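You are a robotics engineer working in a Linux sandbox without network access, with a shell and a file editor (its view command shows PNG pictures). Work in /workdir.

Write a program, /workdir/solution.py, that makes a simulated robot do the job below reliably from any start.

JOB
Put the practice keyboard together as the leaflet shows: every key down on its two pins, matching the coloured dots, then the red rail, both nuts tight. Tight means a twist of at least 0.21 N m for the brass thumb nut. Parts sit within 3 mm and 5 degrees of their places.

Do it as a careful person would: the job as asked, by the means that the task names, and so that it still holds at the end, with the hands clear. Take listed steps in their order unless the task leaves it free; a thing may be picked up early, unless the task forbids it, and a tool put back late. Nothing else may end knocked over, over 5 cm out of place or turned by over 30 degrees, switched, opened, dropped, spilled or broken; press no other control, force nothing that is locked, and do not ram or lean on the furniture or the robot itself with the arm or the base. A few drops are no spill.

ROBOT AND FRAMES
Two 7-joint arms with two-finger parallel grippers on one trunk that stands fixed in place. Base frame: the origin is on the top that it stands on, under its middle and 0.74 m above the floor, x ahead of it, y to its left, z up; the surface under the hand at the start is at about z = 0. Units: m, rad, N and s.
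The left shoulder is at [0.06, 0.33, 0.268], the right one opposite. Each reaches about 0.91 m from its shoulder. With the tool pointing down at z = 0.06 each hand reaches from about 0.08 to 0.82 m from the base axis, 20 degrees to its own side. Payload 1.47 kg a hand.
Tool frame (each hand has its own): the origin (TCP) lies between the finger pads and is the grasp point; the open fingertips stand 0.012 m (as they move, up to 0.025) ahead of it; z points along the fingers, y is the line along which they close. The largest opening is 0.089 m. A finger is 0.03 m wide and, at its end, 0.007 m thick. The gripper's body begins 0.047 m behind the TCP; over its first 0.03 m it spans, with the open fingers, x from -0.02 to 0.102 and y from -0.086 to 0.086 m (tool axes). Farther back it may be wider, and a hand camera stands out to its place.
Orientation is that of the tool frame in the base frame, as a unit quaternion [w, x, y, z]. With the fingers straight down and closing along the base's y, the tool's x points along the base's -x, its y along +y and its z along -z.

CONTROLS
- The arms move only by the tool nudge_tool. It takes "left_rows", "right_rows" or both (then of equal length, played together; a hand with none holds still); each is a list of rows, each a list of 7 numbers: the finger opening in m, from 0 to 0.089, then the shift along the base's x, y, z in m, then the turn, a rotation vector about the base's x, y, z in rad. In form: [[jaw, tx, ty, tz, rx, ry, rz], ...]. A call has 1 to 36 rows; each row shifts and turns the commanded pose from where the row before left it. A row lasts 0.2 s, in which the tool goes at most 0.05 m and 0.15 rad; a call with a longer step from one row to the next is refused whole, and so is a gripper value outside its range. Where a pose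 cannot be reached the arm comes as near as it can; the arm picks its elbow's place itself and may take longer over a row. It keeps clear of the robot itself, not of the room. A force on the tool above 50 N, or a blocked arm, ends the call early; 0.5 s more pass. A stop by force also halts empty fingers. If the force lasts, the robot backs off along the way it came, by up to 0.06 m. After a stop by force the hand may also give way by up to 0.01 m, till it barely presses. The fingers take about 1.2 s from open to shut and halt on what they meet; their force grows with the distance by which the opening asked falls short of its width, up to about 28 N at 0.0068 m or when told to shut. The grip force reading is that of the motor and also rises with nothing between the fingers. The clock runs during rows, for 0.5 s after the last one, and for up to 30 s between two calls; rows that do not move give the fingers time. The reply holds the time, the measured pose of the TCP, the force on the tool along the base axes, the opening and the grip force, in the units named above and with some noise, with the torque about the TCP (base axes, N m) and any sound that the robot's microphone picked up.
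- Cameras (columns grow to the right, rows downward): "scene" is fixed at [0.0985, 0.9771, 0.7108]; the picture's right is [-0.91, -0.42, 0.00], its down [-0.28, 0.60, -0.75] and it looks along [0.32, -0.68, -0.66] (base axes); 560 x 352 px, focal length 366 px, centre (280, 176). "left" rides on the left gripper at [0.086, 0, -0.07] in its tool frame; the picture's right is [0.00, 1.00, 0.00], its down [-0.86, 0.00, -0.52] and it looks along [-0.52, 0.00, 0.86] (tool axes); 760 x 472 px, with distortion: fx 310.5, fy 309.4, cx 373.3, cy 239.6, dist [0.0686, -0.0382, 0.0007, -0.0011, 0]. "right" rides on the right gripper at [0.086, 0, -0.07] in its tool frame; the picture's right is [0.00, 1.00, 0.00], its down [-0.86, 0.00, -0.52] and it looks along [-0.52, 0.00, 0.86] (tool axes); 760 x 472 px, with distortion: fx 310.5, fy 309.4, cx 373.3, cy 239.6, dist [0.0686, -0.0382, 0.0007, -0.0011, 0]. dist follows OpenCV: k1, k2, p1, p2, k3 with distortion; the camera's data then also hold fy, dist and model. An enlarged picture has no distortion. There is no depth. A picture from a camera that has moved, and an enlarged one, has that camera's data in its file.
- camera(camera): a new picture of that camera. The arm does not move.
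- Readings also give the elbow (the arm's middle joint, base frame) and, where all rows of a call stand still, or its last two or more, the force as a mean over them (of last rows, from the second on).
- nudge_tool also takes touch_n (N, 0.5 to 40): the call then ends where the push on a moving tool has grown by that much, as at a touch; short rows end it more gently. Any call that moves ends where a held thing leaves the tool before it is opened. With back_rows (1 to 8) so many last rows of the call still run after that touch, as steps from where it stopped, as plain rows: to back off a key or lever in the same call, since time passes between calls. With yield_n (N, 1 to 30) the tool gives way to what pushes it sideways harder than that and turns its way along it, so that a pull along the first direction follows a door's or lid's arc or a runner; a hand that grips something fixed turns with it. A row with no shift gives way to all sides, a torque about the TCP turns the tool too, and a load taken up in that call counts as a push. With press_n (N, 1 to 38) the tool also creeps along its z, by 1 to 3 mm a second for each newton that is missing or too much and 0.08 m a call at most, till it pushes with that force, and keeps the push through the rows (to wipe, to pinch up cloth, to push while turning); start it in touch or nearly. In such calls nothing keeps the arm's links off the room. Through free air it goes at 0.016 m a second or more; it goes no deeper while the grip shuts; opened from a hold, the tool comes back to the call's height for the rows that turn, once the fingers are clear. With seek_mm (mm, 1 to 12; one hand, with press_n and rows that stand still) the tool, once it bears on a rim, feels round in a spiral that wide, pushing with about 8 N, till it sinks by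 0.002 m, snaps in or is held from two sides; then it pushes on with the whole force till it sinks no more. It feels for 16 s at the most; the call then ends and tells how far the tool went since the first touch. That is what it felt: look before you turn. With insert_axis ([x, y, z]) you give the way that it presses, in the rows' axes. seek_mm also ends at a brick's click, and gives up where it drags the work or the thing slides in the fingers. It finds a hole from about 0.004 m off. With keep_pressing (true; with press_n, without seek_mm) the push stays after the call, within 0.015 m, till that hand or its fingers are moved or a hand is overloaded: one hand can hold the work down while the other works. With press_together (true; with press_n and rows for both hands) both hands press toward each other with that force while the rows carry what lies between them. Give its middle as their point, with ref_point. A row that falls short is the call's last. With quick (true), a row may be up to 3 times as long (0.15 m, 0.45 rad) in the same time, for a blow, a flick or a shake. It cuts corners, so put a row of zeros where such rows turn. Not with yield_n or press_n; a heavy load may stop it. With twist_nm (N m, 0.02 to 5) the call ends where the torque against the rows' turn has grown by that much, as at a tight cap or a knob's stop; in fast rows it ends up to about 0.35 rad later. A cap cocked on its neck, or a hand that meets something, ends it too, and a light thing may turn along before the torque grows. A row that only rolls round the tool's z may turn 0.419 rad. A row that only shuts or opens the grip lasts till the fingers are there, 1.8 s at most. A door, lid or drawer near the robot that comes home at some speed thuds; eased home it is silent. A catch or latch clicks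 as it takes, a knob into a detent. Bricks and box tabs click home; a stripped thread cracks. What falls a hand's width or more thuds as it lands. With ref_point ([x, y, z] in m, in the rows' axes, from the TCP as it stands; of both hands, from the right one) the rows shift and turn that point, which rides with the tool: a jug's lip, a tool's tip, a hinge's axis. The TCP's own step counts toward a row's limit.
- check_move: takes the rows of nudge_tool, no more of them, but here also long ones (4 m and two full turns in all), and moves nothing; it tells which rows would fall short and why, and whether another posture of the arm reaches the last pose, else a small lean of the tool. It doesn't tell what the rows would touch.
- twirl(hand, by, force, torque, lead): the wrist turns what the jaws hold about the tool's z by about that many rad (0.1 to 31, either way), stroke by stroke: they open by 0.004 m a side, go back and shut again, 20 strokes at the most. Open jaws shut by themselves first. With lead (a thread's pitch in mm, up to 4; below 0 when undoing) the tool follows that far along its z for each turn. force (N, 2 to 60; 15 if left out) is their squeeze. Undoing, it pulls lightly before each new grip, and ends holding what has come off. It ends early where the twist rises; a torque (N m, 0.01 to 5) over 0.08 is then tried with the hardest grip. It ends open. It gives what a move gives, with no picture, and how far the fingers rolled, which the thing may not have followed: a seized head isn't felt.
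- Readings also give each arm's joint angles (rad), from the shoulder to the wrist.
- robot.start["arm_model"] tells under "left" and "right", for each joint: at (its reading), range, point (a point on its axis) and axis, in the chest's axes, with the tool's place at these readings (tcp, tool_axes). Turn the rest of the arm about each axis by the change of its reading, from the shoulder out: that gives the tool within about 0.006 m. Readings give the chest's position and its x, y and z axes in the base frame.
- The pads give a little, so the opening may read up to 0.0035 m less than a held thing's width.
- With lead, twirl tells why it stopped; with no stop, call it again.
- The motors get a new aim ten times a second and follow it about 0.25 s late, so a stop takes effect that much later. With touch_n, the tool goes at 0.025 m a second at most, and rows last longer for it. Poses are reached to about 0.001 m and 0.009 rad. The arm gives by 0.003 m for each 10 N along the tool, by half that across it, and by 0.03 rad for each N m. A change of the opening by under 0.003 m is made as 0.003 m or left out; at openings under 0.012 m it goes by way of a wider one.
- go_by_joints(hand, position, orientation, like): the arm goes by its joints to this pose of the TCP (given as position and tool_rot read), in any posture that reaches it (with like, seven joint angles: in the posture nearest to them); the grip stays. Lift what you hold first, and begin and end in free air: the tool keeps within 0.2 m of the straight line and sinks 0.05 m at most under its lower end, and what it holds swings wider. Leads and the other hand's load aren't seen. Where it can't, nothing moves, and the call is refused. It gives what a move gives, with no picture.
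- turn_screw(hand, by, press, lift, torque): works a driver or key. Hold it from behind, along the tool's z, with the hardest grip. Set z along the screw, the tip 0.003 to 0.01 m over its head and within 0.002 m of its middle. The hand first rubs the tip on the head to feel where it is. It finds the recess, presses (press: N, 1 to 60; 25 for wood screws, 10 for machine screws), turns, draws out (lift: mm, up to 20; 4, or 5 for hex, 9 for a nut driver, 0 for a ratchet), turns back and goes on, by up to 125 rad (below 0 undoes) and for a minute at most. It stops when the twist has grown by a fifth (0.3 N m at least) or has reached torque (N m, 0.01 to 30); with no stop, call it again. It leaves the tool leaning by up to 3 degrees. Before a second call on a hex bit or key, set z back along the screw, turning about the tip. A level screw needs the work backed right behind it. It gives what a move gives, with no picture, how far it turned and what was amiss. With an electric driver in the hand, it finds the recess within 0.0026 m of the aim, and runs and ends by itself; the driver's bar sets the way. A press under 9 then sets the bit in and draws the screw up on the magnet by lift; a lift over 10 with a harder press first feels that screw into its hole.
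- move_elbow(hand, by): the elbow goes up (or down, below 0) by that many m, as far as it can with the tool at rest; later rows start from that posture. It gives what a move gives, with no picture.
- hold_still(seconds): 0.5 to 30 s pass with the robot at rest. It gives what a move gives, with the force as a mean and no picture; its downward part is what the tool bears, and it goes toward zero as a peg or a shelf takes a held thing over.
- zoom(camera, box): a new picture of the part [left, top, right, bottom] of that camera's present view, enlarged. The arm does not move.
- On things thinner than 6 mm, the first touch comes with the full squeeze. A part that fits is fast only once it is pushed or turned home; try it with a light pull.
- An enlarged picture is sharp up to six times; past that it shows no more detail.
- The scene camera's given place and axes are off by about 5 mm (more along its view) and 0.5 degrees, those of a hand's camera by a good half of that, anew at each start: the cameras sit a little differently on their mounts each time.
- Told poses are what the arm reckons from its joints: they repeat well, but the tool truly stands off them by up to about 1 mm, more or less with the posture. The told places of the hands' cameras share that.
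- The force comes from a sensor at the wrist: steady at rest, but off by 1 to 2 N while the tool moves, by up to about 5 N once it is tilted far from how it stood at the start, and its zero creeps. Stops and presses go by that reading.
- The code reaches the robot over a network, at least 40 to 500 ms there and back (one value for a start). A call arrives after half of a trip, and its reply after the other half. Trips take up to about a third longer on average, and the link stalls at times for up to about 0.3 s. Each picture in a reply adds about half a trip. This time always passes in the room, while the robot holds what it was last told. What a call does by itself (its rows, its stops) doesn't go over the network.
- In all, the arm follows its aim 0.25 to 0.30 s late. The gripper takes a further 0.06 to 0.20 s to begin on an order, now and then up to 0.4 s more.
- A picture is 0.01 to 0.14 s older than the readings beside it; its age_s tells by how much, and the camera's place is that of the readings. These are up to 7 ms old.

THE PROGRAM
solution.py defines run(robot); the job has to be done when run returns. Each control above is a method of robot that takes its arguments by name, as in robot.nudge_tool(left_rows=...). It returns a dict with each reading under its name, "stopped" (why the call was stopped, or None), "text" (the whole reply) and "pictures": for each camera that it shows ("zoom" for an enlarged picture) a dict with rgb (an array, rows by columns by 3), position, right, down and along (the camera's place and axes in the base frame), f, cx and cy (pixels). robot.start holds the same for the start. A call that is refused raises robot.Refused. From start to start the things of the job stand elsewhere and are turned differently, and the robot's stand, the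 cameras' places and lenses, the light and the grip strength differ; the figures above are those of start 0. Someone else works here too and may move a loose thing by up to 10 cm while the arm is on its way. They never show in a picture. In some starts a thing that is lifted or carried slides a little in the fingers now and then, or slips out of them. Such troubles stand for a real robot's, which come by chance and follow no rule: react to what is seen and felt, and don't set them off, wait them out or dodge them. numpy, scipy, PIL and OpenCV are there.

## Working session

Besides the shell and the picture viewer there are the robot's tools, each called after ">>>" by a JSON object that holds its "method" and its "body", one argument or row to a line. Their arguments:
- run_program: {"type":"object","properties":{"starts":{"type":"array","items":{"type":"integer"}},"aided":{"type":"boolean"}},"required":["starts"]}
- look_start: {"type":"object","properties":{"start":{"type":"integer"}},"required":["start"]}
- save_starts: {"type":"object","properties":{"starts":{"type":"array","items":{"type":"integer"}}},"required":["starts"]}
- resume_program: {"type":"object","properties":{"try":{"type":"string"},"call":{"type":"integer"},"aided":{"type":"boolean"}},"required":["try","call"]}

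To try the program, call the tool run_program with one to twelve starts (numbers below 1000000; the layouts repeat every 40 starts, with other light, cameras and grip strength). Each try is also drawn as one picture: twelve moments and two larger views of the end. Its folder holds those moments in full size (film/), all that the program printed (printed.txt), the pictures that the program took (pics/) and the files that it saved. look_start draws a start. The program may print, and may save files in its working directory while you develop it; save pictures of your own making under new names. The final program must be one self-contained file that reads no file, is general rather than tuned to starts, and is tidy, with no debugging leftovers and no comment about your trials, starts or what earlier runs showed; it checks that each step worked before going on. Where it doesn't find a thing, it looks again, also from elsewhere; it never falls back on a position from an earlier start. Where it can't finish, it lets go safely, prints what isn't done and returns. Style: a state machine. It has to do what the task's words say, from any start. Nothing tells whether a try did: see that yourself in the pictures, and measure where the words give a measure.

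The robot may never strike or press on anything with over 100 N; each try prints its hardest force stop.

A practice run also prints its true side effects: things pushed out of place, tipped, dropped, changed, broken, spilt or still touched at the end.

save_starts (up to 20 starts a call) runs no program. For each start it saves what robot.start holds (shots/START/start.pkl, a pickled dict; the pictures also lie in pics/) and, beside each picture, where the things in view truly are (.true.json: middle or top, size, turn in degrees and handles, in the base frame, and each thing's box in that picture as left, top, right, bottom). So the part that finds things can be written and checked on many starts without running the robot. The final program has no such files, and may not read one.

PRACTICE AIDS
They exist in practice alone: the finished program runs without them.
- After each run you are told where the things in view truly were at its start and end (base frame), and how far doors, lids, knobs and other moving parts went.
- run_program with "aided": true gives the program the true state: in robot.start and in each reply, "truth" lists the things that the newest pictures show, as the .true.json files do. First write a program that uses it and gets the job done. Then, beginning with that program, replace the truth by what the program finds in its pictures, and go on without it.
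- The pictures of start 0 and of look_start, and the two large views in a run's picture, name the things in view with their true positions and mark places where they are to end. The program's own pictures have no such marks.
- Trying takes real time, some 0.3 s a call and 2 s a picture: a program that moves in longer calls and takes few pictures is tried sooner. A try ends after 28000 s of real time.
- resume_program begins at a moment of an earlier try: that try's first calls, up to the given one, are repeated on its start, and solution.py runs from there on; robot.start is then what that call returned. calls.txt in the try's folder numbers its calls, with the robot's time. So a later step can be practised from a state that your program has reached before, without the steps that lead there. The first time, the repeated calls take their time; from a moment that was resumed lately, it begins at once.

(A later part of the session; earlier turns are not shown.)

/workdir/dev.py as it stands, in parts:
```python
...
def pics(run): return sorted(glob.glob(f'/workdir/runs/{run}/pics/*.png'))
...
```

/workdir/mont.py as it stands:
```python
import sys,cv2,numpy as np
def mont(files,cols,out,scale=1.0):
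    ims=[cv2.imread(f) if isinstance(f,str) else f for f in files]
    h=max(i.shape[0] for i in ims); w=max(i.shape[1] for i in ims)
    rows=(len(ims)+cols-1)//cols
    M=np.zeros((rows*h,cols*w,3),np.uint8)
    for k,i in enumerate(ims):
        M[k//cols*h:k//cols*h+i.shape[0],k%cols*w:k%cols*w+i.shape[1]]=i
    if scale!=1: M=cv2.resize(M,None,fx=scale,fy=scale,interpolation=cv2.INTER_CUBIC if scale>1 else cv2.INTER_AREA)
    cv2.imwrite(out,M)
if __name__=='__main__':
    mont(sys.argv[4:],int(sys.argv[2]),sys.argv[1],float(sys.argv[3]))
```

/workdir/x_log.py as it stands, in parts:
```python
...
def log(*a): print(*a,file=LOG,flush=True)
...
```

```bash
cd /workdir && cat src/a_base.py src/b_shapes.py
```

```text
"""Assembles the practice keyboard: white keys, black keys, stop rail, thumb nuts.

Parts are located by fitting their outlines to the hand cameras' pictures. Each
one is measured again in the fingers, in the same picture as the frame, before
it is lowered on its pins. `Assembly` at the end of the file is the state machine.
"""
import itertools
from collections import Counter
from dataclasses import dataclass
from enum import Enum, auto

import cv2
import numpy as np
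from scipy.ndimage import binary_opening, distance_transform_edt, map_coordinates
from scipy.optimize import least_squares
from scipy.spatial.transform import Rotation

MM = 1e-3


# ---------------------------------------------------------------- poses

def pose(position=(0, 0, 0), yaw=0.0, pitch=0.0, roll=0.0):
    """A 4x4 transform from a position and turns about z, then y, then x."""
    out = np.eye(4)
    out[:3, :3] = Rotation.from_euler("ZYX", [yaw, pitch, roll]).as_matrix()
    out[:3, 3] = position
    return out


def twist(six):
    """A 4x4 transform from a shift and a rotation vector."""
    out = np.eye(4)
    out[:3, :3] = Rotation.from_rotvec(six[3:6]).as_matrix()
    out[:3, 3] = six[:3]
    return out


def untwist(transform):
    return np.r_[transform[:3, 3], Rotation.from_matrix(transform[:3, :3]).as_rotvec()]


def inverse(transform):
    out = np.eye(4)
    out[:3, :3] = transform[:3, :3].T
    out[:3, 3] = -transform[:3, :3].T @ transform[:3, 3]
    return out


def apply(transform, points):
    return np.asarray(points, float) @ transform[:3, :3].T + transform[:3, 3]


def heading(transform):
    """The direction of a pose's x axis, seen from above."""
    return float(np.arctan2(transform[1, 0], transform[0, 0]))


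def raised(transform, height):
    return pose((0, 0, height)) @ transform


def flat(transform):
    return pose((*transform[:2, 3], 0), heading(transform))


def apart(a, b):
    """The distance of two poses, seen from above."""
    return np.linalg.norm(a[:2, 3] - b[:2, 3])


def wrap(angle):
    return (angle + np.pi) % (2 * np.pi) - np.pi


def unit(vectors):
    return vectors / np.maximum(np.linalg.norm(vectors, axis=-1, keepdims=True), 1e-12)


# A "hand" pose is the tool's pose with x and z reversed: z points up the fingers,
# x from the camera's side to the far side, and the fingers close along y.
TOOL_TO_HAND = np.diag([-1.0, 1.0, -1.0, 1.0])


def fingertip(opening):
    """How far the fingertips stand below the TCP at this opening."""
    return float(np.interp(opening, [0, 0.02, 0.036, 0.06, 0.089], [0.025, 0.025, 0.0245, 0.021, 0.012]))


# ---------------------------------------------------------------- the parts' shapes

# Ranges of brightness, log(red / green) and log(green / blue).
MATERIALS = {
    "white": ((105, 300), (-0.06, 0.10), (-0.05, 0.17)),
    "wood": ((55, 300), (0.02, 0.30), (0.20, 0.72)),
    "black": ((0, 62), (-0.2, 0.2), (-0.2, 0.2)),
    "table": ((40, 300), (-0.16, 0.05), (-0.16, 0.10)),
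    "brass": ((45, 240), (0.10, 0.45), (0.62, 2.2)),
    "rail": ((45, 200), (0.68, 1.5), (-0.05, 0.36)),
    "green felt": ((25, 190), (-1.1, -0.36), (0.18, 0.7)),
    "red felt": ((45, 200), (0.72, 1.7), (-0.15, 0.3)),
    "red": ((60, 200), (0.85, 1.9), (-0.1, 0.4)),
    "orange": ((80, 230), (0.30, 0.72), (0.75, 2.4)),
    "yellow": ((90, 240), (-0.05, 0.20), (0.95, 3.5)),
    "green": ((65, 210), (-1.4, -0.5), (0.55, 1.4)),
    "cyan": ((80, 240), (-2.5, -0.5), (-0.2, 0.15)),
    "blue": ((55, 210), (-0.8, -0.15), (-1.2, -0.5)),
    "purple": ((65, 230), (0.45, 1.2), (-1.4, -0.55)),
    "pink": ((110, 250), (0.22, 0.58), (-0.34, -0.05)),
    "any": ((0, 300), (-9, 9), (-9, 9)),
}
MATERIAL_NAMES = list(MATERIALS)


def with_glare(ranges):
    """A material's ranges, widened for the paler and brighter look that glare gives it."""
    (dark, bright), *tints = ranges
    return [(dark, 1.5 * bright)] + [(min(low, 0.45 * low), max(high, 0.45 * high)) for low, high in tints]


RIM_RANGES = np.array([with_glare(ranges) for ranges in MATERIALS.values()], float)
UP = (0, 0, 1)


class Shape:
    """A rigid part, given in mm: outlines of its faces, colour marks and solid boxes."""

    def __init__(self):
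        self.rim = np.zeros((0, 11))    # point, tangent, face normal, material, face breadth
        self.marks = []                 # (points, face normal, material, expected or not)
        self.boxes = []                 # (low corner, high corner)
        self.roof = np.zeros((0, 3))    # points all over the boxes' tops
        self.corners = np.zeros((0, 3))     # a few points along the boxes' edges

    def _add_rim(self, points, tangents, normal, material, breadth):
        rows = np.zeros((len(points), 11))
        rows[:, :3], rows[:, 3:6], rows[:, 6:9] = points * MM, tangents, normal
        rows[:, 9], rows[:, 10] = MATERIAL_NAMES.index(material), breadth * MM
        self.rim = np.vstack([self.rim, rows])

    def face(self, corners, material, breadth, skip=()):
        """A flat face; its corners run anticlockwise as seen from outside."""
        corners = np.array(corners, float)
        following = np.roll(corners, -1, 0)
        normal = unit(np.cross(corners, following).sum(0))
        for side, (a, b) in enumerate(zip(corners, following)):
            length = np.linalg.norm(b - a)
            if length < 3 or side in skip:
                continue
            count = int(max(3, length / 5))
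            margin = min(0.35, 2.5 / length)
            share = np.linspace(margin, 1 - margin, count)[:, None]
            self._add_rim(a + share * (b - a), unit(b - a), normal, material, breadth)

    def top(self, x0, x1, y0, y1, z, material, skip=()):
        corners = [(x0, y0, z), (x1, y0, z), (x1, y1, z), (x0, y1, z)]
        self.face(corners, material, min(x1 - x0, y1 - y0), skip)

    def flank(self, x0, x1, y, z0, z1, side, material):
        """An upright face that looks along +y (side 1) or -y (side -1)."""
        corners = [(x0, y, z0), (x0, y, z1), (x1, y, z1), (x1, y, z0)]
        self.face(corners[::side], material, z1 - z0)

    def disc(self, x, y, z, radius, material, count=16):
        angle = np.arange(count) * 2 * np.pi / count
        ring = np.c_[np.cos(angle), np.sin(angle), 0 * angle]
        self._add_rim((x, y, z) + radius * ring, np.cross(UP, ring), UP, material, 2 * radius)

    def mark(self, points, material, expected=True, normal=UP):
        points = np.array(points, float).reshape(-1, 3) * MM
        self.marks.append((points, np.array(normal, float), material, expected))

    def box(self, x0, x1, y0, y1, z0, z1):
        self.boxes.append((np.array([x0, y0, z0]) * MM, np.array([x1, y1, z1]) * MM))
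        xs, ys = (np.linspace(a, b, int((b - a) / 4) + 2) for a, b in ((x0, x1), (y0, y1)))
        self.roof = np.vstack([self.roof, np.array(grid(xs, ys, z1)) * MM])
        self.corners = np.vstack([self.corners, np.array(grid(np.linspace(x0, x1, 5), (y0, y1), (z0, z1))) * MM])


def grid(xs, ys, zs):
    return list(itertools.product(np.atleast_1d(xs), np.atleast_1d(ys), np.atleast_1d(zs)))


def ring(radius, z, count=8, centre=(0, 0)):
    angle = np.arange(count) * 2 * np.pi / count
    return np.c_[centre[0] + radius * np.cos(angle), centre[1] + radius * np.sin(angle), np.full(count, z)]


# The frame, in mm: x from its front to its back, y to the left, z up from the table.
NOTES = ["C", "D", "E", "F", "G", "A", "B", "top C"]
COLOURS = ["red", "orange", "yellow", "green", "cyan", "blue", "purple", "pink"]
HEAD_Y = 82.25 - 23.5 * np.arange(8)
LANE_Y = np.r_[94 - 14.1 * (np.arange(5) + 0.5), 23.5 - 94 / 7 * (np.arange(7) + 0.5), -82.25]
WHITE_Y, BLACK_Y = LANE_Y[[0, 2, 4, 5, 7, 9, 11, 12]], LANE_Y[[1, 3, 6, 8, 10]]
WHITE_WIDTH = [12.9] * 3 + [12.23] * 4 + [22.3]
BLACK_WIDTH = 11.8
DOTS_X, WHITE_FRONT_X, BLACK_FRONT_X, WHITE_PIN_X, BLACK_PIN_X = -139.6, -104.2, -58.2, 16.9, 33.9
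FELT_Z, PIN_TIP_Z, CHEEK_Z = 30.0, 61.5, 57.0
STUD_X, STUD_Y, STUD_TIP_Z = 82.0, 105.0, 83.0


def dots_shape():
    """The row of coloured dots, which stays in sight when the keys are in."""
    shape = Shape()
    for y, colour in zip(HEAD_Y, COLOURS):
        shape.disc(DOTS_X, y, 35.3, 6.5, colour)
        shape.mark(ring(2.5, 35.3, 4, (DOTS_X, y)), colour)
    shape.mark(grid(DOTS_X, HEAD_Y[1:] + 11.75, 35), "white", expected=False)
    return shape


def frame_shape():
    shape = dots_shape()
    for x, ys in ((WHITE_FRONT_X, HEAD_Y), (BLACK_FRONT_X, BLACK_Y)):
        for y in ys:
            shape.disc(x, y, 19.3, 8.8, "green felt", 12)
    for x, ys in ((WHITE_PIN_X, WHITE_Y), (BLACK_PIN_X, BLACK_Y)):
        for y in ys:
            shape.disc(x, y, 29.5, 5.1, "red felt", 8)
    shape.box(-147, -132, -96, 96, 0, 35)
    shape.box(114, 136, -96, 96, 0, FELT_Z)
    for y in (-STUD_Y, STUD_Y):
        shape.box(STUD_X - 3, STUD_X + 3, y - 3, y + 3, CHEEK_Z, STUD_TIP_Z)
    for y0, y1 in ((96, 113), (-113, -96)):
        shape.box(-150, -60, y0, y1, 0, 46)
        shape.box(-60, 150, y0, y1, 0, CHEEK_Z)
    return shape


def key_tail(shape, x0, x1, half):
    """The bare wooden tail with the balance slot, which is a key's origin."""
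    shape.top(x0, x1 - 0.3, 0.15 - half, half - 0.15, 20, "wood", skip=(3,))
    shape.top(-3.3, 3.3, -2.3, 2.3, 20, "any")
    shape.mark(grid(np.linspace(10, x1 - 5, 8), (-2.5, 2.5), 20), "wood")
    shape.mark(grid(x1 + 16, 0, 20), "wood", expected=False)
    shape.box(x0, x1, -half, half, 0, 20)


def white_key_shape(index):
    shape = Shape()
    half, mid = WHITE_WIDTH[index] / 2, HEAD_Y[index] - WHITE_Y[index]
    low, high = mid - 11.15, mid + 11.15
    outline = [(-145, low), (-97, low), (-97, -half), (-10, -half), (-10, half), (-97, half), (-97, high), (-145, high)]
    shape.face([(x, y, 22) for x, y in outline], "white", 2 * half)
    shape.disc(-131, mid, 22, 7.3, COLOURS[index])
    shape.mark(ring(3, 22, 4, (-131, mid)), COLOURS[index])
    shape.mark(grid(np.linspace(-92, -15, 6), (3.5 - half, half - 3.5), 22), "white")
    key_tail(shape, -10, 125, half)
    for side, y in ((1, high), (-1, low)):
        shape.flank(-97, 125, side * half, 0, 20, side, "wood")
        shape.flank(-145, -97, y, 0, 20, side, "wood")
    shape.box(-145, -97, low, high, 0, 22)
    shape.box(-97, -10, -half, half, 0, 22)
    return shape


def black_key_shape():
    shape = Shape()
    half, crown = BLACK_WIDTH / 2, 4.7
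    shape.top(-106, -27, -crown, crown, 34, "black")
    shape.mark(grid(np.linspace(-101, -32, 6), (-2, 2), 34), "black")
    key_tail(shape, -27, 108, half)
    for side in (1, -1):
        slope = [(-111, side * half, 20), (-106, side * crown, 34), (-27, side * crown, 34), (-27, side * half, 20)]
        shape.face(slope[::side], "black", 14)
        shape.flank(-111, 108, side * half, 0, 20, side, "wood")
    shape.box(-111, -27, -half, half, 0, 20)
    shape.box(-107, -27, -crown - 0.5, crown + 0.5, 20, 34)
    return shape


def rail_shape():
    shape = Shape()
    shape.top(-113, 113, -11, 11, 14, "rail")
    shape.mark(grid(np.linspace(-95, 95, 9), (-7, 7), 14), "rail")
    for end in (-1, 1):
        shape.mark(grid(109 * end, (-7, 7), 14), "rail")
    shape.mark(grid((-122, 122), 0, 14), "rail", expected=False)
    shape.mark(grid((-60, 0, 60), (-26, 26), 14), "rail", expected=False)
    for side in (1, -1):
        shape.disc(side * STUD_Y, 0, 14, 3.7, "any")
        shape.flank(-113, 113, side * 11, 0, 14, side, "rail")
    shape.box(-113, 113, -11, 11, 0, 14)
    return shape


def nut_shape():
    shape = Shape()
    shape.disc(0, 0, 16, 13.7, "brass", 32)
    shape.disc(0, 0, 16, 3.1, "any", 12)
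    shape.mark(ring(9, 16), "brass")
    shape.mark(ring(27, 16), "brass", expected=False)
    shape.mark([(0, 0, 16)], "brass", expected=False)
    for long, short in ((13, 6), (10, 10), (6, 13)):
        shape.box(-long, long, -short, short, 0, 16)
    return shape


SHAPES = {note: white_key_shape(i) for i, note in enumerate(NOTES)}
SHAPES.update(black=black_key_shape(), rail=rail_shape(), nut=nut_shape(), frame=frame_shape(), dots=dots_shape())
```

```bash
cd /workdir && cat src/c_vision.py
```

```text
# ---------------------------------------------------------------- seeing

def colour_features(rgb):
    rgb = rgb + 4
    return np.stack([rgb.mean(-1), np.log(rgb[..., 0] / rgb[..., 1]), np.log(rgb[..., 1] / rgb[..., 2])], -1)


def likeness(features, ranges):
    """1 for colours within a material's ranges, fading to 0 outside them."""
    excess = np.maximum(np.maximum(ranges[..., 0] - features, features - ranges[..., 1]), 0)
    return np.exp(-((excess / (18, 0.07, 0.07)) ** 2).sum(-1))


def hidden(points, eye, boxes):
    """Which points have one of the boxes between themselves and the eye."""
    out = np.zeros(len(points), bool)
    ray = eye - points
    ray[np.abs(ray) < 1e-9] = 1e-9
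    for low, high in boxes:
        a, b = (low + 0.3 * MM - points) / ray, (high - 0.3 * MM - points) / ray
        enter, leave = np.minimum(a, b).max(1), np.maximum(a, b).min(1)
        out |= (enter < leave) & (leave > 0) & (enter < 1)
    return out


class View:
    """One picture of a hand camera."""

    def __init__(self, picture, hand, opening, mount_error):
        self.hand = hand
        self.rgb = cv2.GaussianBlur(np.asarray(picture["rgb"], np.float32), (0, 0), 0.6)
        self.focal = np.array([picture["f"], picture.get("fy", picture["f"])], float)
        self.centre = np.array([picture["cx"], picture["cy"]], float)
        self.distortion = np.array(picture.get("dist", np.zeros(5)), float)
        self.told = np.eye(4)
        axes = np.array([picture["right"], picture["down"], picture["along"]], float).T
        self.told[:3, :3] = Rotation.from_matrix(axes).as_matrix()
        self.told[:3, 3] = picture["position"]
        self.camera = self.told @ twist(mount_error)
        self.clear = self._clear_of_fingers(opening)
        self._likeness = {}

    def pixels(self, points):
        """Where points, given in the camera's frame, lie in the picture."""
        depth = np.maximum(points[..., 2], 1e-3)
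        x, y = np.clip(points[..., 0] / depth, -1.7, 1.7), np.clip(points[..., 1] / depth, -1.1, 1.1)
        k1, k2, p1, p2, k3 = self.distortion
        r2 = np.minimum(x * x + y * y, 2.6)
        gain = 1 + r2 * (k1 + r2 * (k2 + r2 * k3))
        bent = np.stack([x * gain + 2 * p1 * x * y + p2 * (r2 + 2 * x * x),
                         y * gain + p1 * (r2 + 2 * y * y) + 2 * p2 * x * y], -1)
        return bent * self.focal + self.centre

    def _clear_of_fingers(self, opening):
        clear = np.ones(self.rgb.shape[:2], np.uint8)
        to_camera = inverse(self.camera) @ self.hand
        inner, tip = opening / 2 / MM, -fingertip(opening) / MM
        finger = grid((-17, 17), (inner + 0.5, inner + 10), tip - 2) + grid((-17, 17), (inner + 0.5, inner + 18), 25)
        link = grid((-19, 19), (inner + 2, inner + 25), 12) + grid((-19, 19), (min(inner + 2, 22), 62), 50)
        for side, corners in itertools.product((1, -1), (finger, link)):
            outline = self.pixels(apply(to_camera, np.array(corners) * (MM, side * MM, MM)))
            cv2.fillConvexPoly(clear, cv2.convexHull(outline.astype(np.int32)), 0)
        clear[:3], clear[-3:], clear[:, :3], clear[:, -3:] = 0, 0, 0, 0
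        return clear.astype(bool)

    def _cells(self, pixels):
        rows, columns = self.clear.shape
        return (np.clip(np.rint(pixels[..., 1]).astype(int), 0, rows - 1),
                np.clip(np.rint(pixels[..., 0]).astype(int), 0, columns - 1))

    def shows(self, pixels):
        return self.clear[self._cells(pixels)]

    def colours(self, pixels):
        where = [pixels[..., 1], pixels[..., 0]]
        return np.stack([map_coordinates(self.rgb[..., k], where, order=1, mode="nearest") for k in range(3)], -1)

    def material(self, name, points, glare=False):
        """For points in the base frame: their likeness to a material, and whether they are in view."""
        if (name, glare) not in self._likeness:
            ranges = np.array(with_glare(MATERIALS[name]) if glare else MATERIALS[name], np.float32)
            self._likeness[name, glare] = likeness(colour_features(self.rgb), ranges)
        cells = self._cells(self.pixels(apply(inverse(self.camera), points)))
        return self._likeness[name, glare][cells], self.clear[cells]


def edge_candidates(view, shape, relative, reach, screens):
    """Looks across a shape's outlines for colour steps.

    `relative` takes the shape into the camera's frame; `screens` are (shape, pose in the
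    camera's frame) of things that may hide it. Returns the visible rim rows, their pixels
    and outward directions, and for each the three best steps' offsets and strengths.
    """
    rim, eye = shape.rim, inverse(relative)[:3, 3]
    rim = rim[(unit(eye - rim[:, :3]) * rim[:, 6:9]).sum(1) > 0.1]
    rim = rim[~hidden(rim[:, :3], eye, shape.boxes)]
    for screen, where in screens:
        to_screen = inverse(where)
        rim = rim[~hidden(apply(to_screen @ relative, rim[:, :3]), to_screen[:3, 3], screen.boxes)]
    points = apply(relative, rim[:, :3])
    at = view.pixels(points)
    along = view.pixels(apply(relative, rim[:, :3] + MM * rim[:, 3:6])) - at
    inward = view.pixels(apply(relative, rim[:, :3] + MM * np.cross(rim[:, 6:9], rim[:, 3:6]))) - at
    across = unit(along)[:, ::-1] * (1, -1)
    depth = (inward * across).sum(1)
    across *= -np.sign(depth)[:, None]
    keep = view.shows(at) & view.shows(at + 2 * across) & (np.abs(depth) * rim[:, 10] / MM > 2.4)
    rim, at, along, across, points = rim[keep], at[keep], along[keep], across[keep], points[keep]
    if not len(rim):
        return rim, at, across, np.zeros((0, 3)), np.zeros((0, 3))

    limit = np.maximum(reach * view.focal[0] / points[:, 2], 1.5)
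    offsets = np.arange(-int(2 * limit.max()) - 6, int(2 * limit.max()) + 7) / 2
    line = at[:, None] + offsets[:, None] * across[:, None]
    profile = np.mean([view.colours(line + shift * along[:, None]) for shift in (-0.6, 0, 0.6)], 0)
    step = np.linalg.norm(profile[:, 6:-2] - profile[:, 2:-6], axis=-1)
    level = (profile[:, 6:-2] + profile[:, 2:-6]).mean(-1) / 2 + 25
    inside = likeness(colour_features(profile[:, :-8]), RIM_RANGES[rim[:, 9].astype(int)][:, None])
    before, here, after = step[:, :-2], step[:, 1:-1], step[:, 2:]
    place = offsets[5:-5] + 0.25 * (before - after) / np.minimum(before - 2 * here + after, -1e-6)
    strength = np.clip((here / level[:, 1:-1] - 0.06) / 0.3, 0, 1) * (0.1 + 0.9 * inside[:, 1:-1])
    strength *= (here >= before) & (here > after) & (np.abs(place) <= limit[:, None])
    best = np.argsort(-strength, 1)[:, :3]
    return rim, at, across, np.take_along_axis(place, best, 1), np.take_along_axis(strength, best, 1)


def align(views, shape, relatives, spread, reach, screens=()):
    """Finds the parameters that lay a shape's outlines on the pictures' edges.

    `relatives(parameters)` gives the shape's pose in each view's camera frame, and `spread`
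    how far each parameter is expected to lie from zero. Blur and shadow may swell each
    material's outline a little. Returns the parameters, the share of the upper outlines
    that met an edge, and how many such points were in view.
    """
    size, materials = len(spread), np.unique(shape.rim[:, 9])
    spread = np.r_[spread, np.full(len(materials), 0.25 * MM)]
    values, share, count = np.zeros(len(spread)), 0.0, 0
    for window in (reach, 0.6 * reach, min(0.35 * reach, 1.5 * MM), 1.0 * MM):
        values[size:] = 0
        now = relatives(values[:size])
        nudged = [relatives(values[:size] + 1e-5 * axis) for axis in np.eye(size)]
        found = []
        for k, view in enumerate(views):
            others = [(screen, inverse(view.camera) @ where) for screen, where in screens]
            rim, at, across, place, strength = edge_candidates(view, shape, now[k], window, others)
            slopes = [((view.pixels(apply(other[k], rim[:, :3])) - at) * across).sum(1) / 1e-5 for other in nudged]
            scale = view.focal[0] / apply(now[k], rim[:, :3])[:, 2]
            slopes += [scale * (rim[:, 9] == material) for material in materials]
            upper = rim[:, 6:9] @ (view.camera @ now[k])[2, :3] > 0.6
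            found.append((np.array(slopes).T, place, strength, scale, upper))
        slopes, place, strength, scale, upper = (np.concatenate(column) for column in zip(*found))
        if upper.sum() < 8:
            return values[:size], 0.0, 0
        change = np.zeros(len(spread))
        for narrowing in (0.7, 0.7, 0.55, 0.45, 0.35, 0.35):
            width = np.maximum(narrowing * window * scale, 0.55)[:, None]
            miss = place - (slopes @ change)[:, None]
            vote = strength * np.exp(-0.5 * (miss / width) ** 2)
            vote /= vote.sum(1, keepdims=True) + 0.15
            vote *= np.where(upper, 1.0, 0.3)[:, None]
            normal = (slopes.T * vote.sum(1)) @ slopes + np.diag(spread ** -2.0)
            change = np.linalg.solve(normal, slopes.T @ (vote * place).sum(1) - values / spread ** 2)
        values = values + change
        near = np.abs(place - (slopes @ change)[:, None]) < np.maximum(0.45 * MM * scale, 0.9)[:, None]
        share, count = float((near & (strength > 0.2)).any(1)[upper].mean()), int(upper.sum())
    return values[:size], share, count


@dataclass(eq=False)
class Sighting:
    kind: str
    pose: np.ndarray
    share: float = 0.0      # of the outline points in view, those that met an edge
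    count: int = 0          # outline points in view
    colour: float = 0.0     # how well the colour marks agree

    @property
    def merit(self):
        return self.share * self.colour * self.count


LYING = (0.01, 0.01, 0.0003, 0.002, 0.002, 0.08)    # spread of a thing flat on the table


def colour_match(view, shape, poses, least_shown, glare=False):
    """How well a shape's colour marks agree with the picture, for each of many poses."""
    score, shown, total = np.ones(len(poses)), 0, 0
    for points, normal, material, expected in shape.marks:
        if poses[0][2, :3] @ normal < 0.6:
            continue
        placed = np.einsum("nij,pj->npi", poses[:, :3, :3], points) + poses[:, None, :3, 3]
        like, seen = view.material(material, placed, glare and expected)
        agreement = (((like if expected else 1 - like) * seen).sum(1) + 0.07) / (seen.sum(1) + 0.1)
        score *= agreement if expected else 0.4 + 0.6 * agreement
        if expected:
            shown, total = shown + seen.sum(1), total + len(points)
    return score * (shown >= least_shown * total)


def refit(view, kind, guess, spread=LYING, reach=4 * MM, screens=(), glare=True):
    """Fits a part, starting from a guess of its pose in the base frame."""
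    shape, start = SHAPES[kind], inverse(view.camera) @ guess
    values, share, count = align([view], shape, lambda six: [start @ twist(six)], spread, reach, screens)
    fitted = guess @ twist(values)
    return Sighting(kind, fitted, share, count, colour_match(view, shape, fitted[None], 0.3, glare)[0])


def search(view, kind, guess, offsets, spread, screens=(), enough=0.8):
    """Fits a part from a guess, and from guesses beside it if that does not fit well."""
    best = refit(view, kind, guess, spread, screens=screens)
    if best.share < enough:
        tries = [refit(view, kind, guess @ offset, spread, screens=screens) for offset in offsets]
        other = max(tries, key=lambda seen: seen.share * (seen.count > 0.6 * best.count))
        other = refit(view, kind, other.pose, spread, screens=screens)
        best = other if other.share > best.share + 0.1 else best
    return best


def rough_poses(view, kind, centre, radius, resting, most):
    """The best few poses, by colour alone, of a part that lies within `radius` of `centre`."""
    shape = SHAPES[kind]
    marks = [m for m in shape.marks if m[3] and resting[2, :3] @ m[1] > 0.6]
    points, _, material, _ = marks[0]
    anchor = apply(resting, points.mean(0))
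    steps = np.arange(-radius, radius, 2.5 * MM)
    cells = np.stack(np.meshgrid(centre[0] + steps, centre[1] + steps, anchor[2]), -1)[:, :, 0]
    like, seen = view.material(material, cells)
    like = cv2.blur((like * seen).astype(np.float32), (3, 3))
    cells = cells[like > 0.62]
    yaws = np.arange(0, 2 * np.pi, 0.03) if kind != "nut" else np.zeros(1)
    turns = np.array([pose(yaw=yaw) @ pose(-anchor) @ resting for yaw in yaws])
    probes = [(apply(resting, p[k]) - anchor, m) for p, _, m, _ in marks[::-1] for k in (-1, 0, len(p) // 2)][:7]
    cell, turn = (index.ravel() for index in np.indices((len(cells), len(yaws))))
    misses = np.zeros(len(cell))
    for offset, name in probes:
        turned = np.c_[offset[0] * np.cos(yaws) - offset[1] * np.sin(yaws),
                       offset[0] * np.sin(yaws) + offset[1] * np.cos(yaws), np.full(len(yaws), offset[2])]
        like, seen = view.material(name, cells[cell] + turned[turn])
        misses += np.where(seen, 1 - like, 0.3)
        cell, turn, misses = cell[misses < 1.3], turn[misses < 1.3], misses[misses < 1.3]
    best = np.argsort(misses)[:60000]
    poses = turns[turn[best]]
    if not len(poses):
        return []
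    poses[:, :3, 3] += cells[cell[best]]
    scores, out = colour_match(view, shape, poses, 0.7), []
    while len(out) < most and scores.max() > 0.3:
        out.append(poses[scores.argmax()])
        apart = apply(inverse(out[-1]), poses[:, :3, 3])
        parallel = poses[:, :3, 0] @ out[-1][:3, 0] > 0.9
        scores[parallel & (np.abs(apart[:, 0]) < 0.03) & (np.linalg.norm(apart[:, 1:], axis=1) < 0.012)] = 0
    return out


def detect(view, kind, centre=None, radius=0.5):
    """All parts of one kind that the picture shows lying on the table, the surest first."""
    centre = view.camera[:2, 3] if centre is None else centre
    most = {"black": 14, "nut": 8}.get(kind, 4)
    out = []
    for guess in rough_poses(view, kind, centre, radius, np.eye(4), most):
        seen = refit(view, kind, guess, reach=7 * MM, glare=False)
        out.append(refit(view, kind, flat(seen.pose), reach=3 * MM, glare=False))
    return sorted(out, key=lambda seen: -seen.merit)


def find_mount_error(views, frames, screens):
    """How a camera truly sits on its hand, from the frame's pose as each of its views showed it.

    Returns that error, the frame's pose, and the share of its outlines that then fit.
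    """
    shape = SHAPES["frame"]
    spread = np.array([0.003] * 3 + [0.006] * 3 + [0.01, 0.01, 0.0005, 0.001, 0.001, 0.03])
    points = shape.rim[::20, :3]
    shown = [view.pixels(apply(inverse(view.camera) @ frame, points)) for view, frame in zip(views, frames)]

    def relatives(values):
        return [inverse(view.told @ twist(values[:6])) @ flat(frames[0]) @ twist(values[6:]) for view in views]

    def misses(values):
        off = [(view.pixels(apply(relative, points)) - at)[view.shows(at)].ravel()
               for view, relative, at in zip(views, relatives(values), shown)]
        return np.concatenate([*off, values / spread])

    rough = least_squares(misses, np.zeros(12), x_scale=spread, loss="soft_l1").x
    change, share, _ = align(views, shape, lambda values: relatives(rough + values), spread, 3 * MM, screens)
    values = rough + change
    return values[:6], flat(frames[0]) @ twist(values[6:]), share
```

```bash
cd /workdir && sed -n 277,345p runs/024_start3/log.txt | cut -c1-170
```

```text
choose call 311 t 559.6 white key top C left elbow z 0.5468
    plan left cost 0.47 open 0.0188 grasp [21.1 0.0 37.0 | 0 0 0] 
locate call 312 t 561.2 black key 1 left elbow z 0.5481
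    p103 detect black [366.9 237.7 0.2 | 0 -0 2] 1.00 103 0.97 ; [366.9 323.5 -0.0 | 1 -0 1] 0.89 103 0.96 ; [367.0 409.0 -0.1 | 1 -0 3] 0.98 89 0.82
    plan left cost 0.47 open 0.0188 grasp [21.1 0.0 37.0 | 0 0 0] 
grasp call 314 t 563.2 black key 1 left elbow z 0.536
    p104 fit black [-0.1 0.5 -0.0 | -0 0 -1] sh 0.98 n 88 col 0.98
    F [-0.3  0.   0.8] [ 0.01 -0.05 -0.03] w 0.0115 held [0.0 0.0 0.0 | 0 0 0]  CARRY
carry call 319 t 574.4 black key 1 left elbow z 0.5521
    p105 search black [-0.4 1.7 0.9 | -3 2 -2] sh 0.94 n 64 col 0.80
    p105 search dots [-0.1 0.1 0.1 | -0 0 1] sh 0.96 n 84 col 0.00
    p105 fit frame [-0.0 0.0 -0.0 | -0 0 0] sh 0.72 n 116 col 0.00
    F [-0.5  0.1 -0.1] [ 0.01 -0.12 -0.02] w 0.0115 held [-0.4 1.7 0.9 | -3 2 -2]  LOWER
lower call 322 t 577.8 black key 1 left elbow z 0.5469
    p106 search black [-0.9 -0.3 0.0 | -1 3 1] sh 0.98 n 65 col 0.95
      ! 325 nudge_tool stopped in row 4 (left hand): the force on the tool changed by as much as was asked; the commanded pose now li []
    p107 search black [-0.6 0.2 0.5 | -1 4 -1] sh 0.98 n 63 col 0.84
    F [-0.1  0.4 -0.1] [-0.05 -0.01 -0.03] w 0.0115 held [-1.9 1.5 1.4 | -6 9 -2] short 21.1 CARRY
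carry call 327 t 583.5 black key 1 left elbow z 0.555
    p108 search black [0.3 -0.2 0.3 | -2 1 1] sh 0.94 n 64 col 0.78
    p108 search dots [0.1 -0.3 -0.0 | -0 -0 -1] sh 0.99 n 82 col 0.00
    p108 fit frame [-0.0 -0.1 -0.1 | -0 -0 -0] sh 0.75 n 110 col 0.00
    F [-0.2 -0.1 -0.1] [ 0.01 -0.07 -0.03] w 0.0115 held [-1.5 1.4 1.8 | -7 9 -1]  LOWER
lower call 330 t 586.2 black key 1 left elbow z 0.557
    p109 search black [0.1 0.2 -0.1 | -1 1 -1] sh 0.97 n 63 col 0.92
      ! 333 nudge_tool stopped in row 8 (left hand): the force on the tool changed by as much as was asked; the commanded pose now li []
    p110 search black [0.1 -0.6 -0.3 | -1 1 3] sh 0.95 n 65 col 0.89
    F [ 0.3  0.2 -0.3] [-0.04  0.03 -0.03] w 0.0115 held [-1.4 1.0 1.3 | -9 11 1] short 22.8 CARRY
carry call 335 t 592.9 black key 1 left elbow z 0.5567
    p111 search black [0.4 0.2 0.4 | -0 -3 -3] sh 0.93 n 58 col 0.79
    p111 search dots [-0.0 0.3 0.0 | 0 0 2] sh 0.96 n 84 col 0.00
    p111 fit frame [-0.0 0.1 -0.1 | -0 0 1] sh 0.65 n 134 col 0.00
    F [-0.3 -0.1 -0.1] [ 0.02 -0.09 -0.03] w 0.0115 held [-1.0 1.3 1.7 | -9 8 -2]  LOWER
lower call 338 t 595.6 black key 1 left elbow z 0.54
    p112 search black [-0.3 0.2 -0.0 | -1 2 -0] sh 0.97 n 61 col 0.90
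      ! 341 nudge_tool stopped in row 12 (left hand): the force on the tool changed by as much as was asked; the commanded pose now l []
    p113 search black [0.1 -0.3 -0.2 | -1 -2 0] sh 0.94 n 63 col 0.78
    F [ 0.   0.3 -0.3] [-0.05 -0.01 -0.03] w 0.0115 held [-1.2 1.1 1.5 | -10 8 -2] short 20.6 CARRY
carry call 343 t 603.1 black key 1 left elbow z 0.5591
    p114 search black [-0.2 0.1 0.3 | -1 4 1] sh 0.95 n 62 col 0.82
    p114 search dots [0.0 -0.2 0.0 | 0 0 -1] sh 0.93 n 86 col 0.02
    p114 fit frame [-0.0 0.2 0.0 | -0 0 1] sh 0.68 n 126 col 0.02
    F [-0.5  0.  -0.3] [ 0.01 -0.11 -0.03] w 0.0115 held [-1.4 1.2 1.8 | -11 13 -1]  LOWER
lower call 346 t 605.8 black key 1 left elbow z 0.5481
    p115 search black [-0.3 -0.0 0.2 | 1 -1 1] sh 0.97 n 60 col 0.92
    p116 search black [-0.4 -0.1 0.0 | 0 5 -1] sh 1.00 n 62 col 0.84
    F [-5.2  1.1  7.5] [-0.16  0.27 -0.12] w 0.0115 held [-2.0 1.1 2.0 | -9 16 -0] short 0.9 RELEASE
release call 351 t 619.4 black key 1 left elbow z 0.556
inspect call 353 t 622.4 black key 1 left elbow z 0.561
    p117 search dots [-0.1 0.1 0.1 | -0 0 -2] sh 0.97 n 104 col 0.94
    p117 fit frame [0.0 -0.1 -0.0 | 0 0 -1] sh 0.74 n 150 col 0.94
    p117 fit black [1.4 -0.0 0.1 | -0 -9 1] sh 0.81 n 75 col 0.81
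    off [1.45 0.13 1.04] CHOOSE
choose call 356 t 625.9 black key 1 left elbow z 0.5231
    plan left cost 0.49 open 0.0188 grasp [21.1 0.0 37.0 | 0 0 0] 
locate call 357 t 627.4 black key 2 left elbow z 0.524
    p118 detect black [367.2 323.7 0.0 | 0 -0 2] 0.97 103 0.97 ; [367.0 409.4 -0.0 | 0 -0 1] 0.96 103 0.97 ; [396.1 77.0 0.0 | -0 0 53] 0.70 80 0.82 ; [368.5 88.6 0.0 | -
    plan left cost 0.49 open 0.0188 grasp [21.1 0.0 37.0 | 0 0 0] 
grasp call 359 t 630.4 black key 2 left elbow z 0.564
    p119 fit black [-0.2 0.1 0.1 | 0 -1 -1] sh 1.00 n 88 col 0.97
    F [0.3 0.  0.3] [-0.01  0.04 -0.03] w 0.0115 held [0.0 0.0 0.0 | 0 0 0]  CARRY
carry call 364 t 641.7 black key 2 left elbow z 0.5631
    p120 search black [-0.3 1.7 0.8 | -3 -1 -2] sh 0.94 n 64 col 0.78
    p120 search dots [0.0 0.2 0.1 | -0 0 1] sh 0.99 n 83 col 0.00
    p120 fit frame [0.0 0.2 0.1 | -0 0 1] sh 0.71 n 119 col 0.00
    F [-0.2  0.2 -0.4] [-0.02 -0.04 -0.02] w 0.0115 held [-0.3 1.7 0.8 | -3 -1 -2]  LOWER
lower call 367 t 645.5 black key 2 left elbow z 0.5532
    p121 search black [-0.4 -0.3 0.4 | -2 4 0] sh 0.95 n 65 col 0.86
      ! 370 nudge_tool stopped in row 4 (left hand): the force on the tool changed by as much as was asked; the commanded pose now li []
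```

```bash
cd /workdir && sed -n 102,140p runs/024_start3/log.txt | cut -c1-900; sed -n 138,152p runs/024_start6/log.txt | cut -c1-900
```

```text
choose call 115 t 207.5 white key E right elbow z 0.551
    plan right cost 0.58 open 0.0192 grasp [38.1 0.0 37.0 | 0 0 0] 
locate call 116 t 209.1 white key F right elbow z 0.5511
    p43 detect F [344.9 -310.1 -0.1 | 0 -1 -13] 1.00 145 0.97
    plan right cost 0.58 open 0.0192 grasp [38.1 0.0 37.0 | 0 0 0] 
grasp call 118 t 211.6 white key F right elbow z 0.5639
    p44 fit F [-0.1 0.5 0.1 | 0 -0 -1] sh 1.00 n 90 col 0.68
    F [-0.3  0.1  0.2] [-0.01 -0.11  0.01] w 0.0119 held [0.0 0.0 0.0 | 0 0 0]  CARRY
carry call 123 t 222.8 white key F right elbow z 0.5638
      ! 124 nudge_tool stopped in row 4 (right hand): the held thing left the tool; the commanded pose is now the measured one []
recover call 124 t 224.1 white key F right elbow z 0.555
      ! 127 move_elbow  ['right hand out of reach, approached as far as the arm can: row 1']
choose call 127 t 227.6 white key F right elbow z 0.5531
    plan right cost 0.58 open 0.0192 grasp [38.1 0.0 37.0 | 0 0 0] 
survey call 127 t 227.6 white key F right elbow z 0.5531
    G 0.321 0.202 -1 1.00 0.81 ; top C 0.333 0.367 -3 1.00 0.97 ; nut 0.059 0.223 0 0.98 0.98 ; nut 0.091 -0.115 0 0.98 0.98 ; B 0.342 0.439 0 0.99 0.96 ; black 0.366 0.409 0 0.98 0.97 ; rail 0.160 -0.007 88 0.96 0.96 ; F 0.348 -0.308 0 0.99 0.81 ; A 0.396 -0.218 -0 1.00 0.97 ; black 0.432 -0.151 178 1.00 0.98 ; black 0.367 0.236 0 0.96 0.98 ; black 0.367 0.322 1 0.95 0.98 ; black 0.311 -0.390 -8 0.99 0.98 clutter 5819
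    truth []
calibrate call 146 t 271.1 white key F right elbow z 0.5591
choose call 146 t 271.1 white key F right elbow z 0.5591
    plan right cost 0.58 open 0.0192 grasp [38.1 0.0 37.0 | 0 0 0] 
locate call 146 t 271.1 white key F right elbow z 0.5591
    p53 detect F [347.9 -307.8 0.0 | 0 -0 5] 1.00 145 0.97
    plan right cost 0.58 open 0.0192 grasp [38.1 0.0 37.0 | 0 0 0] 
grasp call 148 t 275.7 white key F right elbow z 0.539
    p54 fit F [-0.2 0.2 0.1 | -0 -0 0] sh 1.00 n 90 col 0.68
    F [-0.2  0.2  0.4] [-0.02 -0.07  0.01] w 0.0119 held [0.0 0.0 0.0 | 0 0 0]  CARRY
carry call 153 t 286.9 white key F right elbow z 0.558
      ! 154 nudge_tool stopped in row 4 (right hand): the held thing left the tool; the commanded pose is now the measured one []
recover call 154 t 288.1 white key F right elbow z 0.5231
      ! 157 move_elbow  ['right hand out of reach, approached as far as the arm can: row 1']
choose call 157 t 292.2 white key F right elbow z 0.5538
    plan right cost 0.58 open 0.0192 grasp [38.1 0.0 37.0 | 0 0 0] 
survey call 157 t 292.2 white key F right elbow z 0.5538
      ! 173 nudge_tool  ['right hand out of reach, approached as far as the arm can: row 5 (row 5: joint 1, 7 at its end (1 is at the shoulder); short by 0.031 m and 0.017 rad)']
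      ! 175 nudge_tool  ['right hand out of reach, approached as far as the arm can: row 1 (row 1: joint 1, 7 at its end (1 is at the shoulder); short by 0.026 m and 0.035 rad)']
    G 0.322 0.202 -1 1.00 0.97 ; top C 0.333 0.367 -3 1.00 0.97 ; nut 0.059 0.224 0 1.00 0.98 ; nut 0.091 -0.115 0 0.98 0.98 ; B 0.342 0.439 0 1.00 0.96 ; rail 0.160 -0.007 88 0.97 0.96 ; A 0.396 -0.217 -0 1.00 0.97 ; black 0.367 0.323 -0 0.89 0.97 ; black 0.367 0.237 0 0.86 0.97 ; black 0.368 0.409 0 0.96 0.97 ; F 0.352 -0.310 -1 1.00 0.81 ; black 0.311 -0.389 -8 0.95 0.98 ; black 0.432 -0.152 178 1.00 0.98 clutter 5819
    truth []
calibrate call 176 t 332.6 white key F right elbow z 0.528
choose call 176 t 332.6 white key F right elbow z 0.528
grasp call 141 t 252.2 white key F right elbow z 0.5148
    p44 fit F [-0.3 0.1 0.1 | -0 -1 0] sh 1.00 n 90 col 0.68
    F [0.7 0.7 0.1] [-0.07 -0.04  0.01] w 0.0121 held [0.0 0.0 0.0 | 0 0 0]  CARRY
carry call 146 t 263.8 white key F right elbow z 0.4901
      ! 148 nudge_tool stopped in row 10 (right hand): the held thing left the tool; the commanded pose is now the measured one ['heard: thud']
recover call 148 t 267.9 white key F right elbow z 0.551
      ! 151 move_elbow  ['right hand out of reach, approached as far as the arm can: row 1']
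choose call 151 t 271.6 white key F right elbow z 0.5549
    plan right cost 0.67 open 0.0192 grasp [38.1 0.0 37.0 | 0 0 0] 
survey call 151 t 271.6 white key F right elbow z 0.5549
      ! 158 nudge_tool  ['left hand out of reach, approached as far as the arm can: row 6 (row 6: joint 1, 7 at its end (1 is at the shoulder); short by 0.035 m and 0.017 rad)']
      ! 160 nudge_tool  ['left hand out of reach, approached as far as the arm can: row 1 (row 1: joint 1, 7 at its end (1 is at the shoulder); short by 0.024 m and 0.035 rad)']
    nut 0.191 -0.164 0 0.93 0.67 ; rail 0.182 0.122 -91 0.92 0.96 ; top C 0.398 0.365 -2 1.00 0.97 ; F 0.361 -0.176 1 1.00 0.97 ; B 0.399 0.446 0 1.00 0.97 ; G 0.398 0.195 0 1.00 0.97 ; nut 0.242 0.237 -0 0.95 0.95 ; black 0.396 0.321 -2 0.99 0.98 ; black 0.423 -0.277 -3 0.98 0.98 ; black 0.415 0.408 0 0.97 0.98 ; A 0.116 0.008 -82 1.00 0.97 ; black 0.381 -0.148 1 0.97 0.98 ; black 0.386 0.245 10 0.97 0.98 clutter 5787
    truth []
calibrate call 170 t 315.3 white key F right elbow z 0.5571
```

```bash
cd /workdir && cat > t8.py <<'EOF'
from dev import *
from mont import mont
P=pics('024_start3')
print(P[104:108])
MM=1e-3
ims=[]
import re
L=open('runs/024_start3/log.txt').read()
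print([l for l in L.split('\n') if 'mount' in l])
for i in (105,106,107):
    im=cv2.imread(P[i]); ims.append(im)
cv2.imwrite('v/a.png',cv2.resize(ims[1][:,200:560],None,fx=2.5,fy=2.5,interpolation=cv2.INTER_CUBIC))
EOF
python3 t8.py
```

```text
['/workdir/runs/024_start3/pics/362_left.png', '/workdir/runs/024_start3/pics/367_left.png', '/workdir/runs/024_start3/pics/369_left.png', '/workdir/runs/024_start3/pics/371_left.png']
['    mount [ 4.14 -2.19  3.03  3.09  7.49  3.14] [358.8 33.7 0.8 | 1 2 43] 0.8169964028776978 6', '    mount [ 1.59  0.93 -1.47 -2.8   1.38  1.8 ] [358.6 34.6 0.7 | 0 1 43] 0.835583796664019 7']
```

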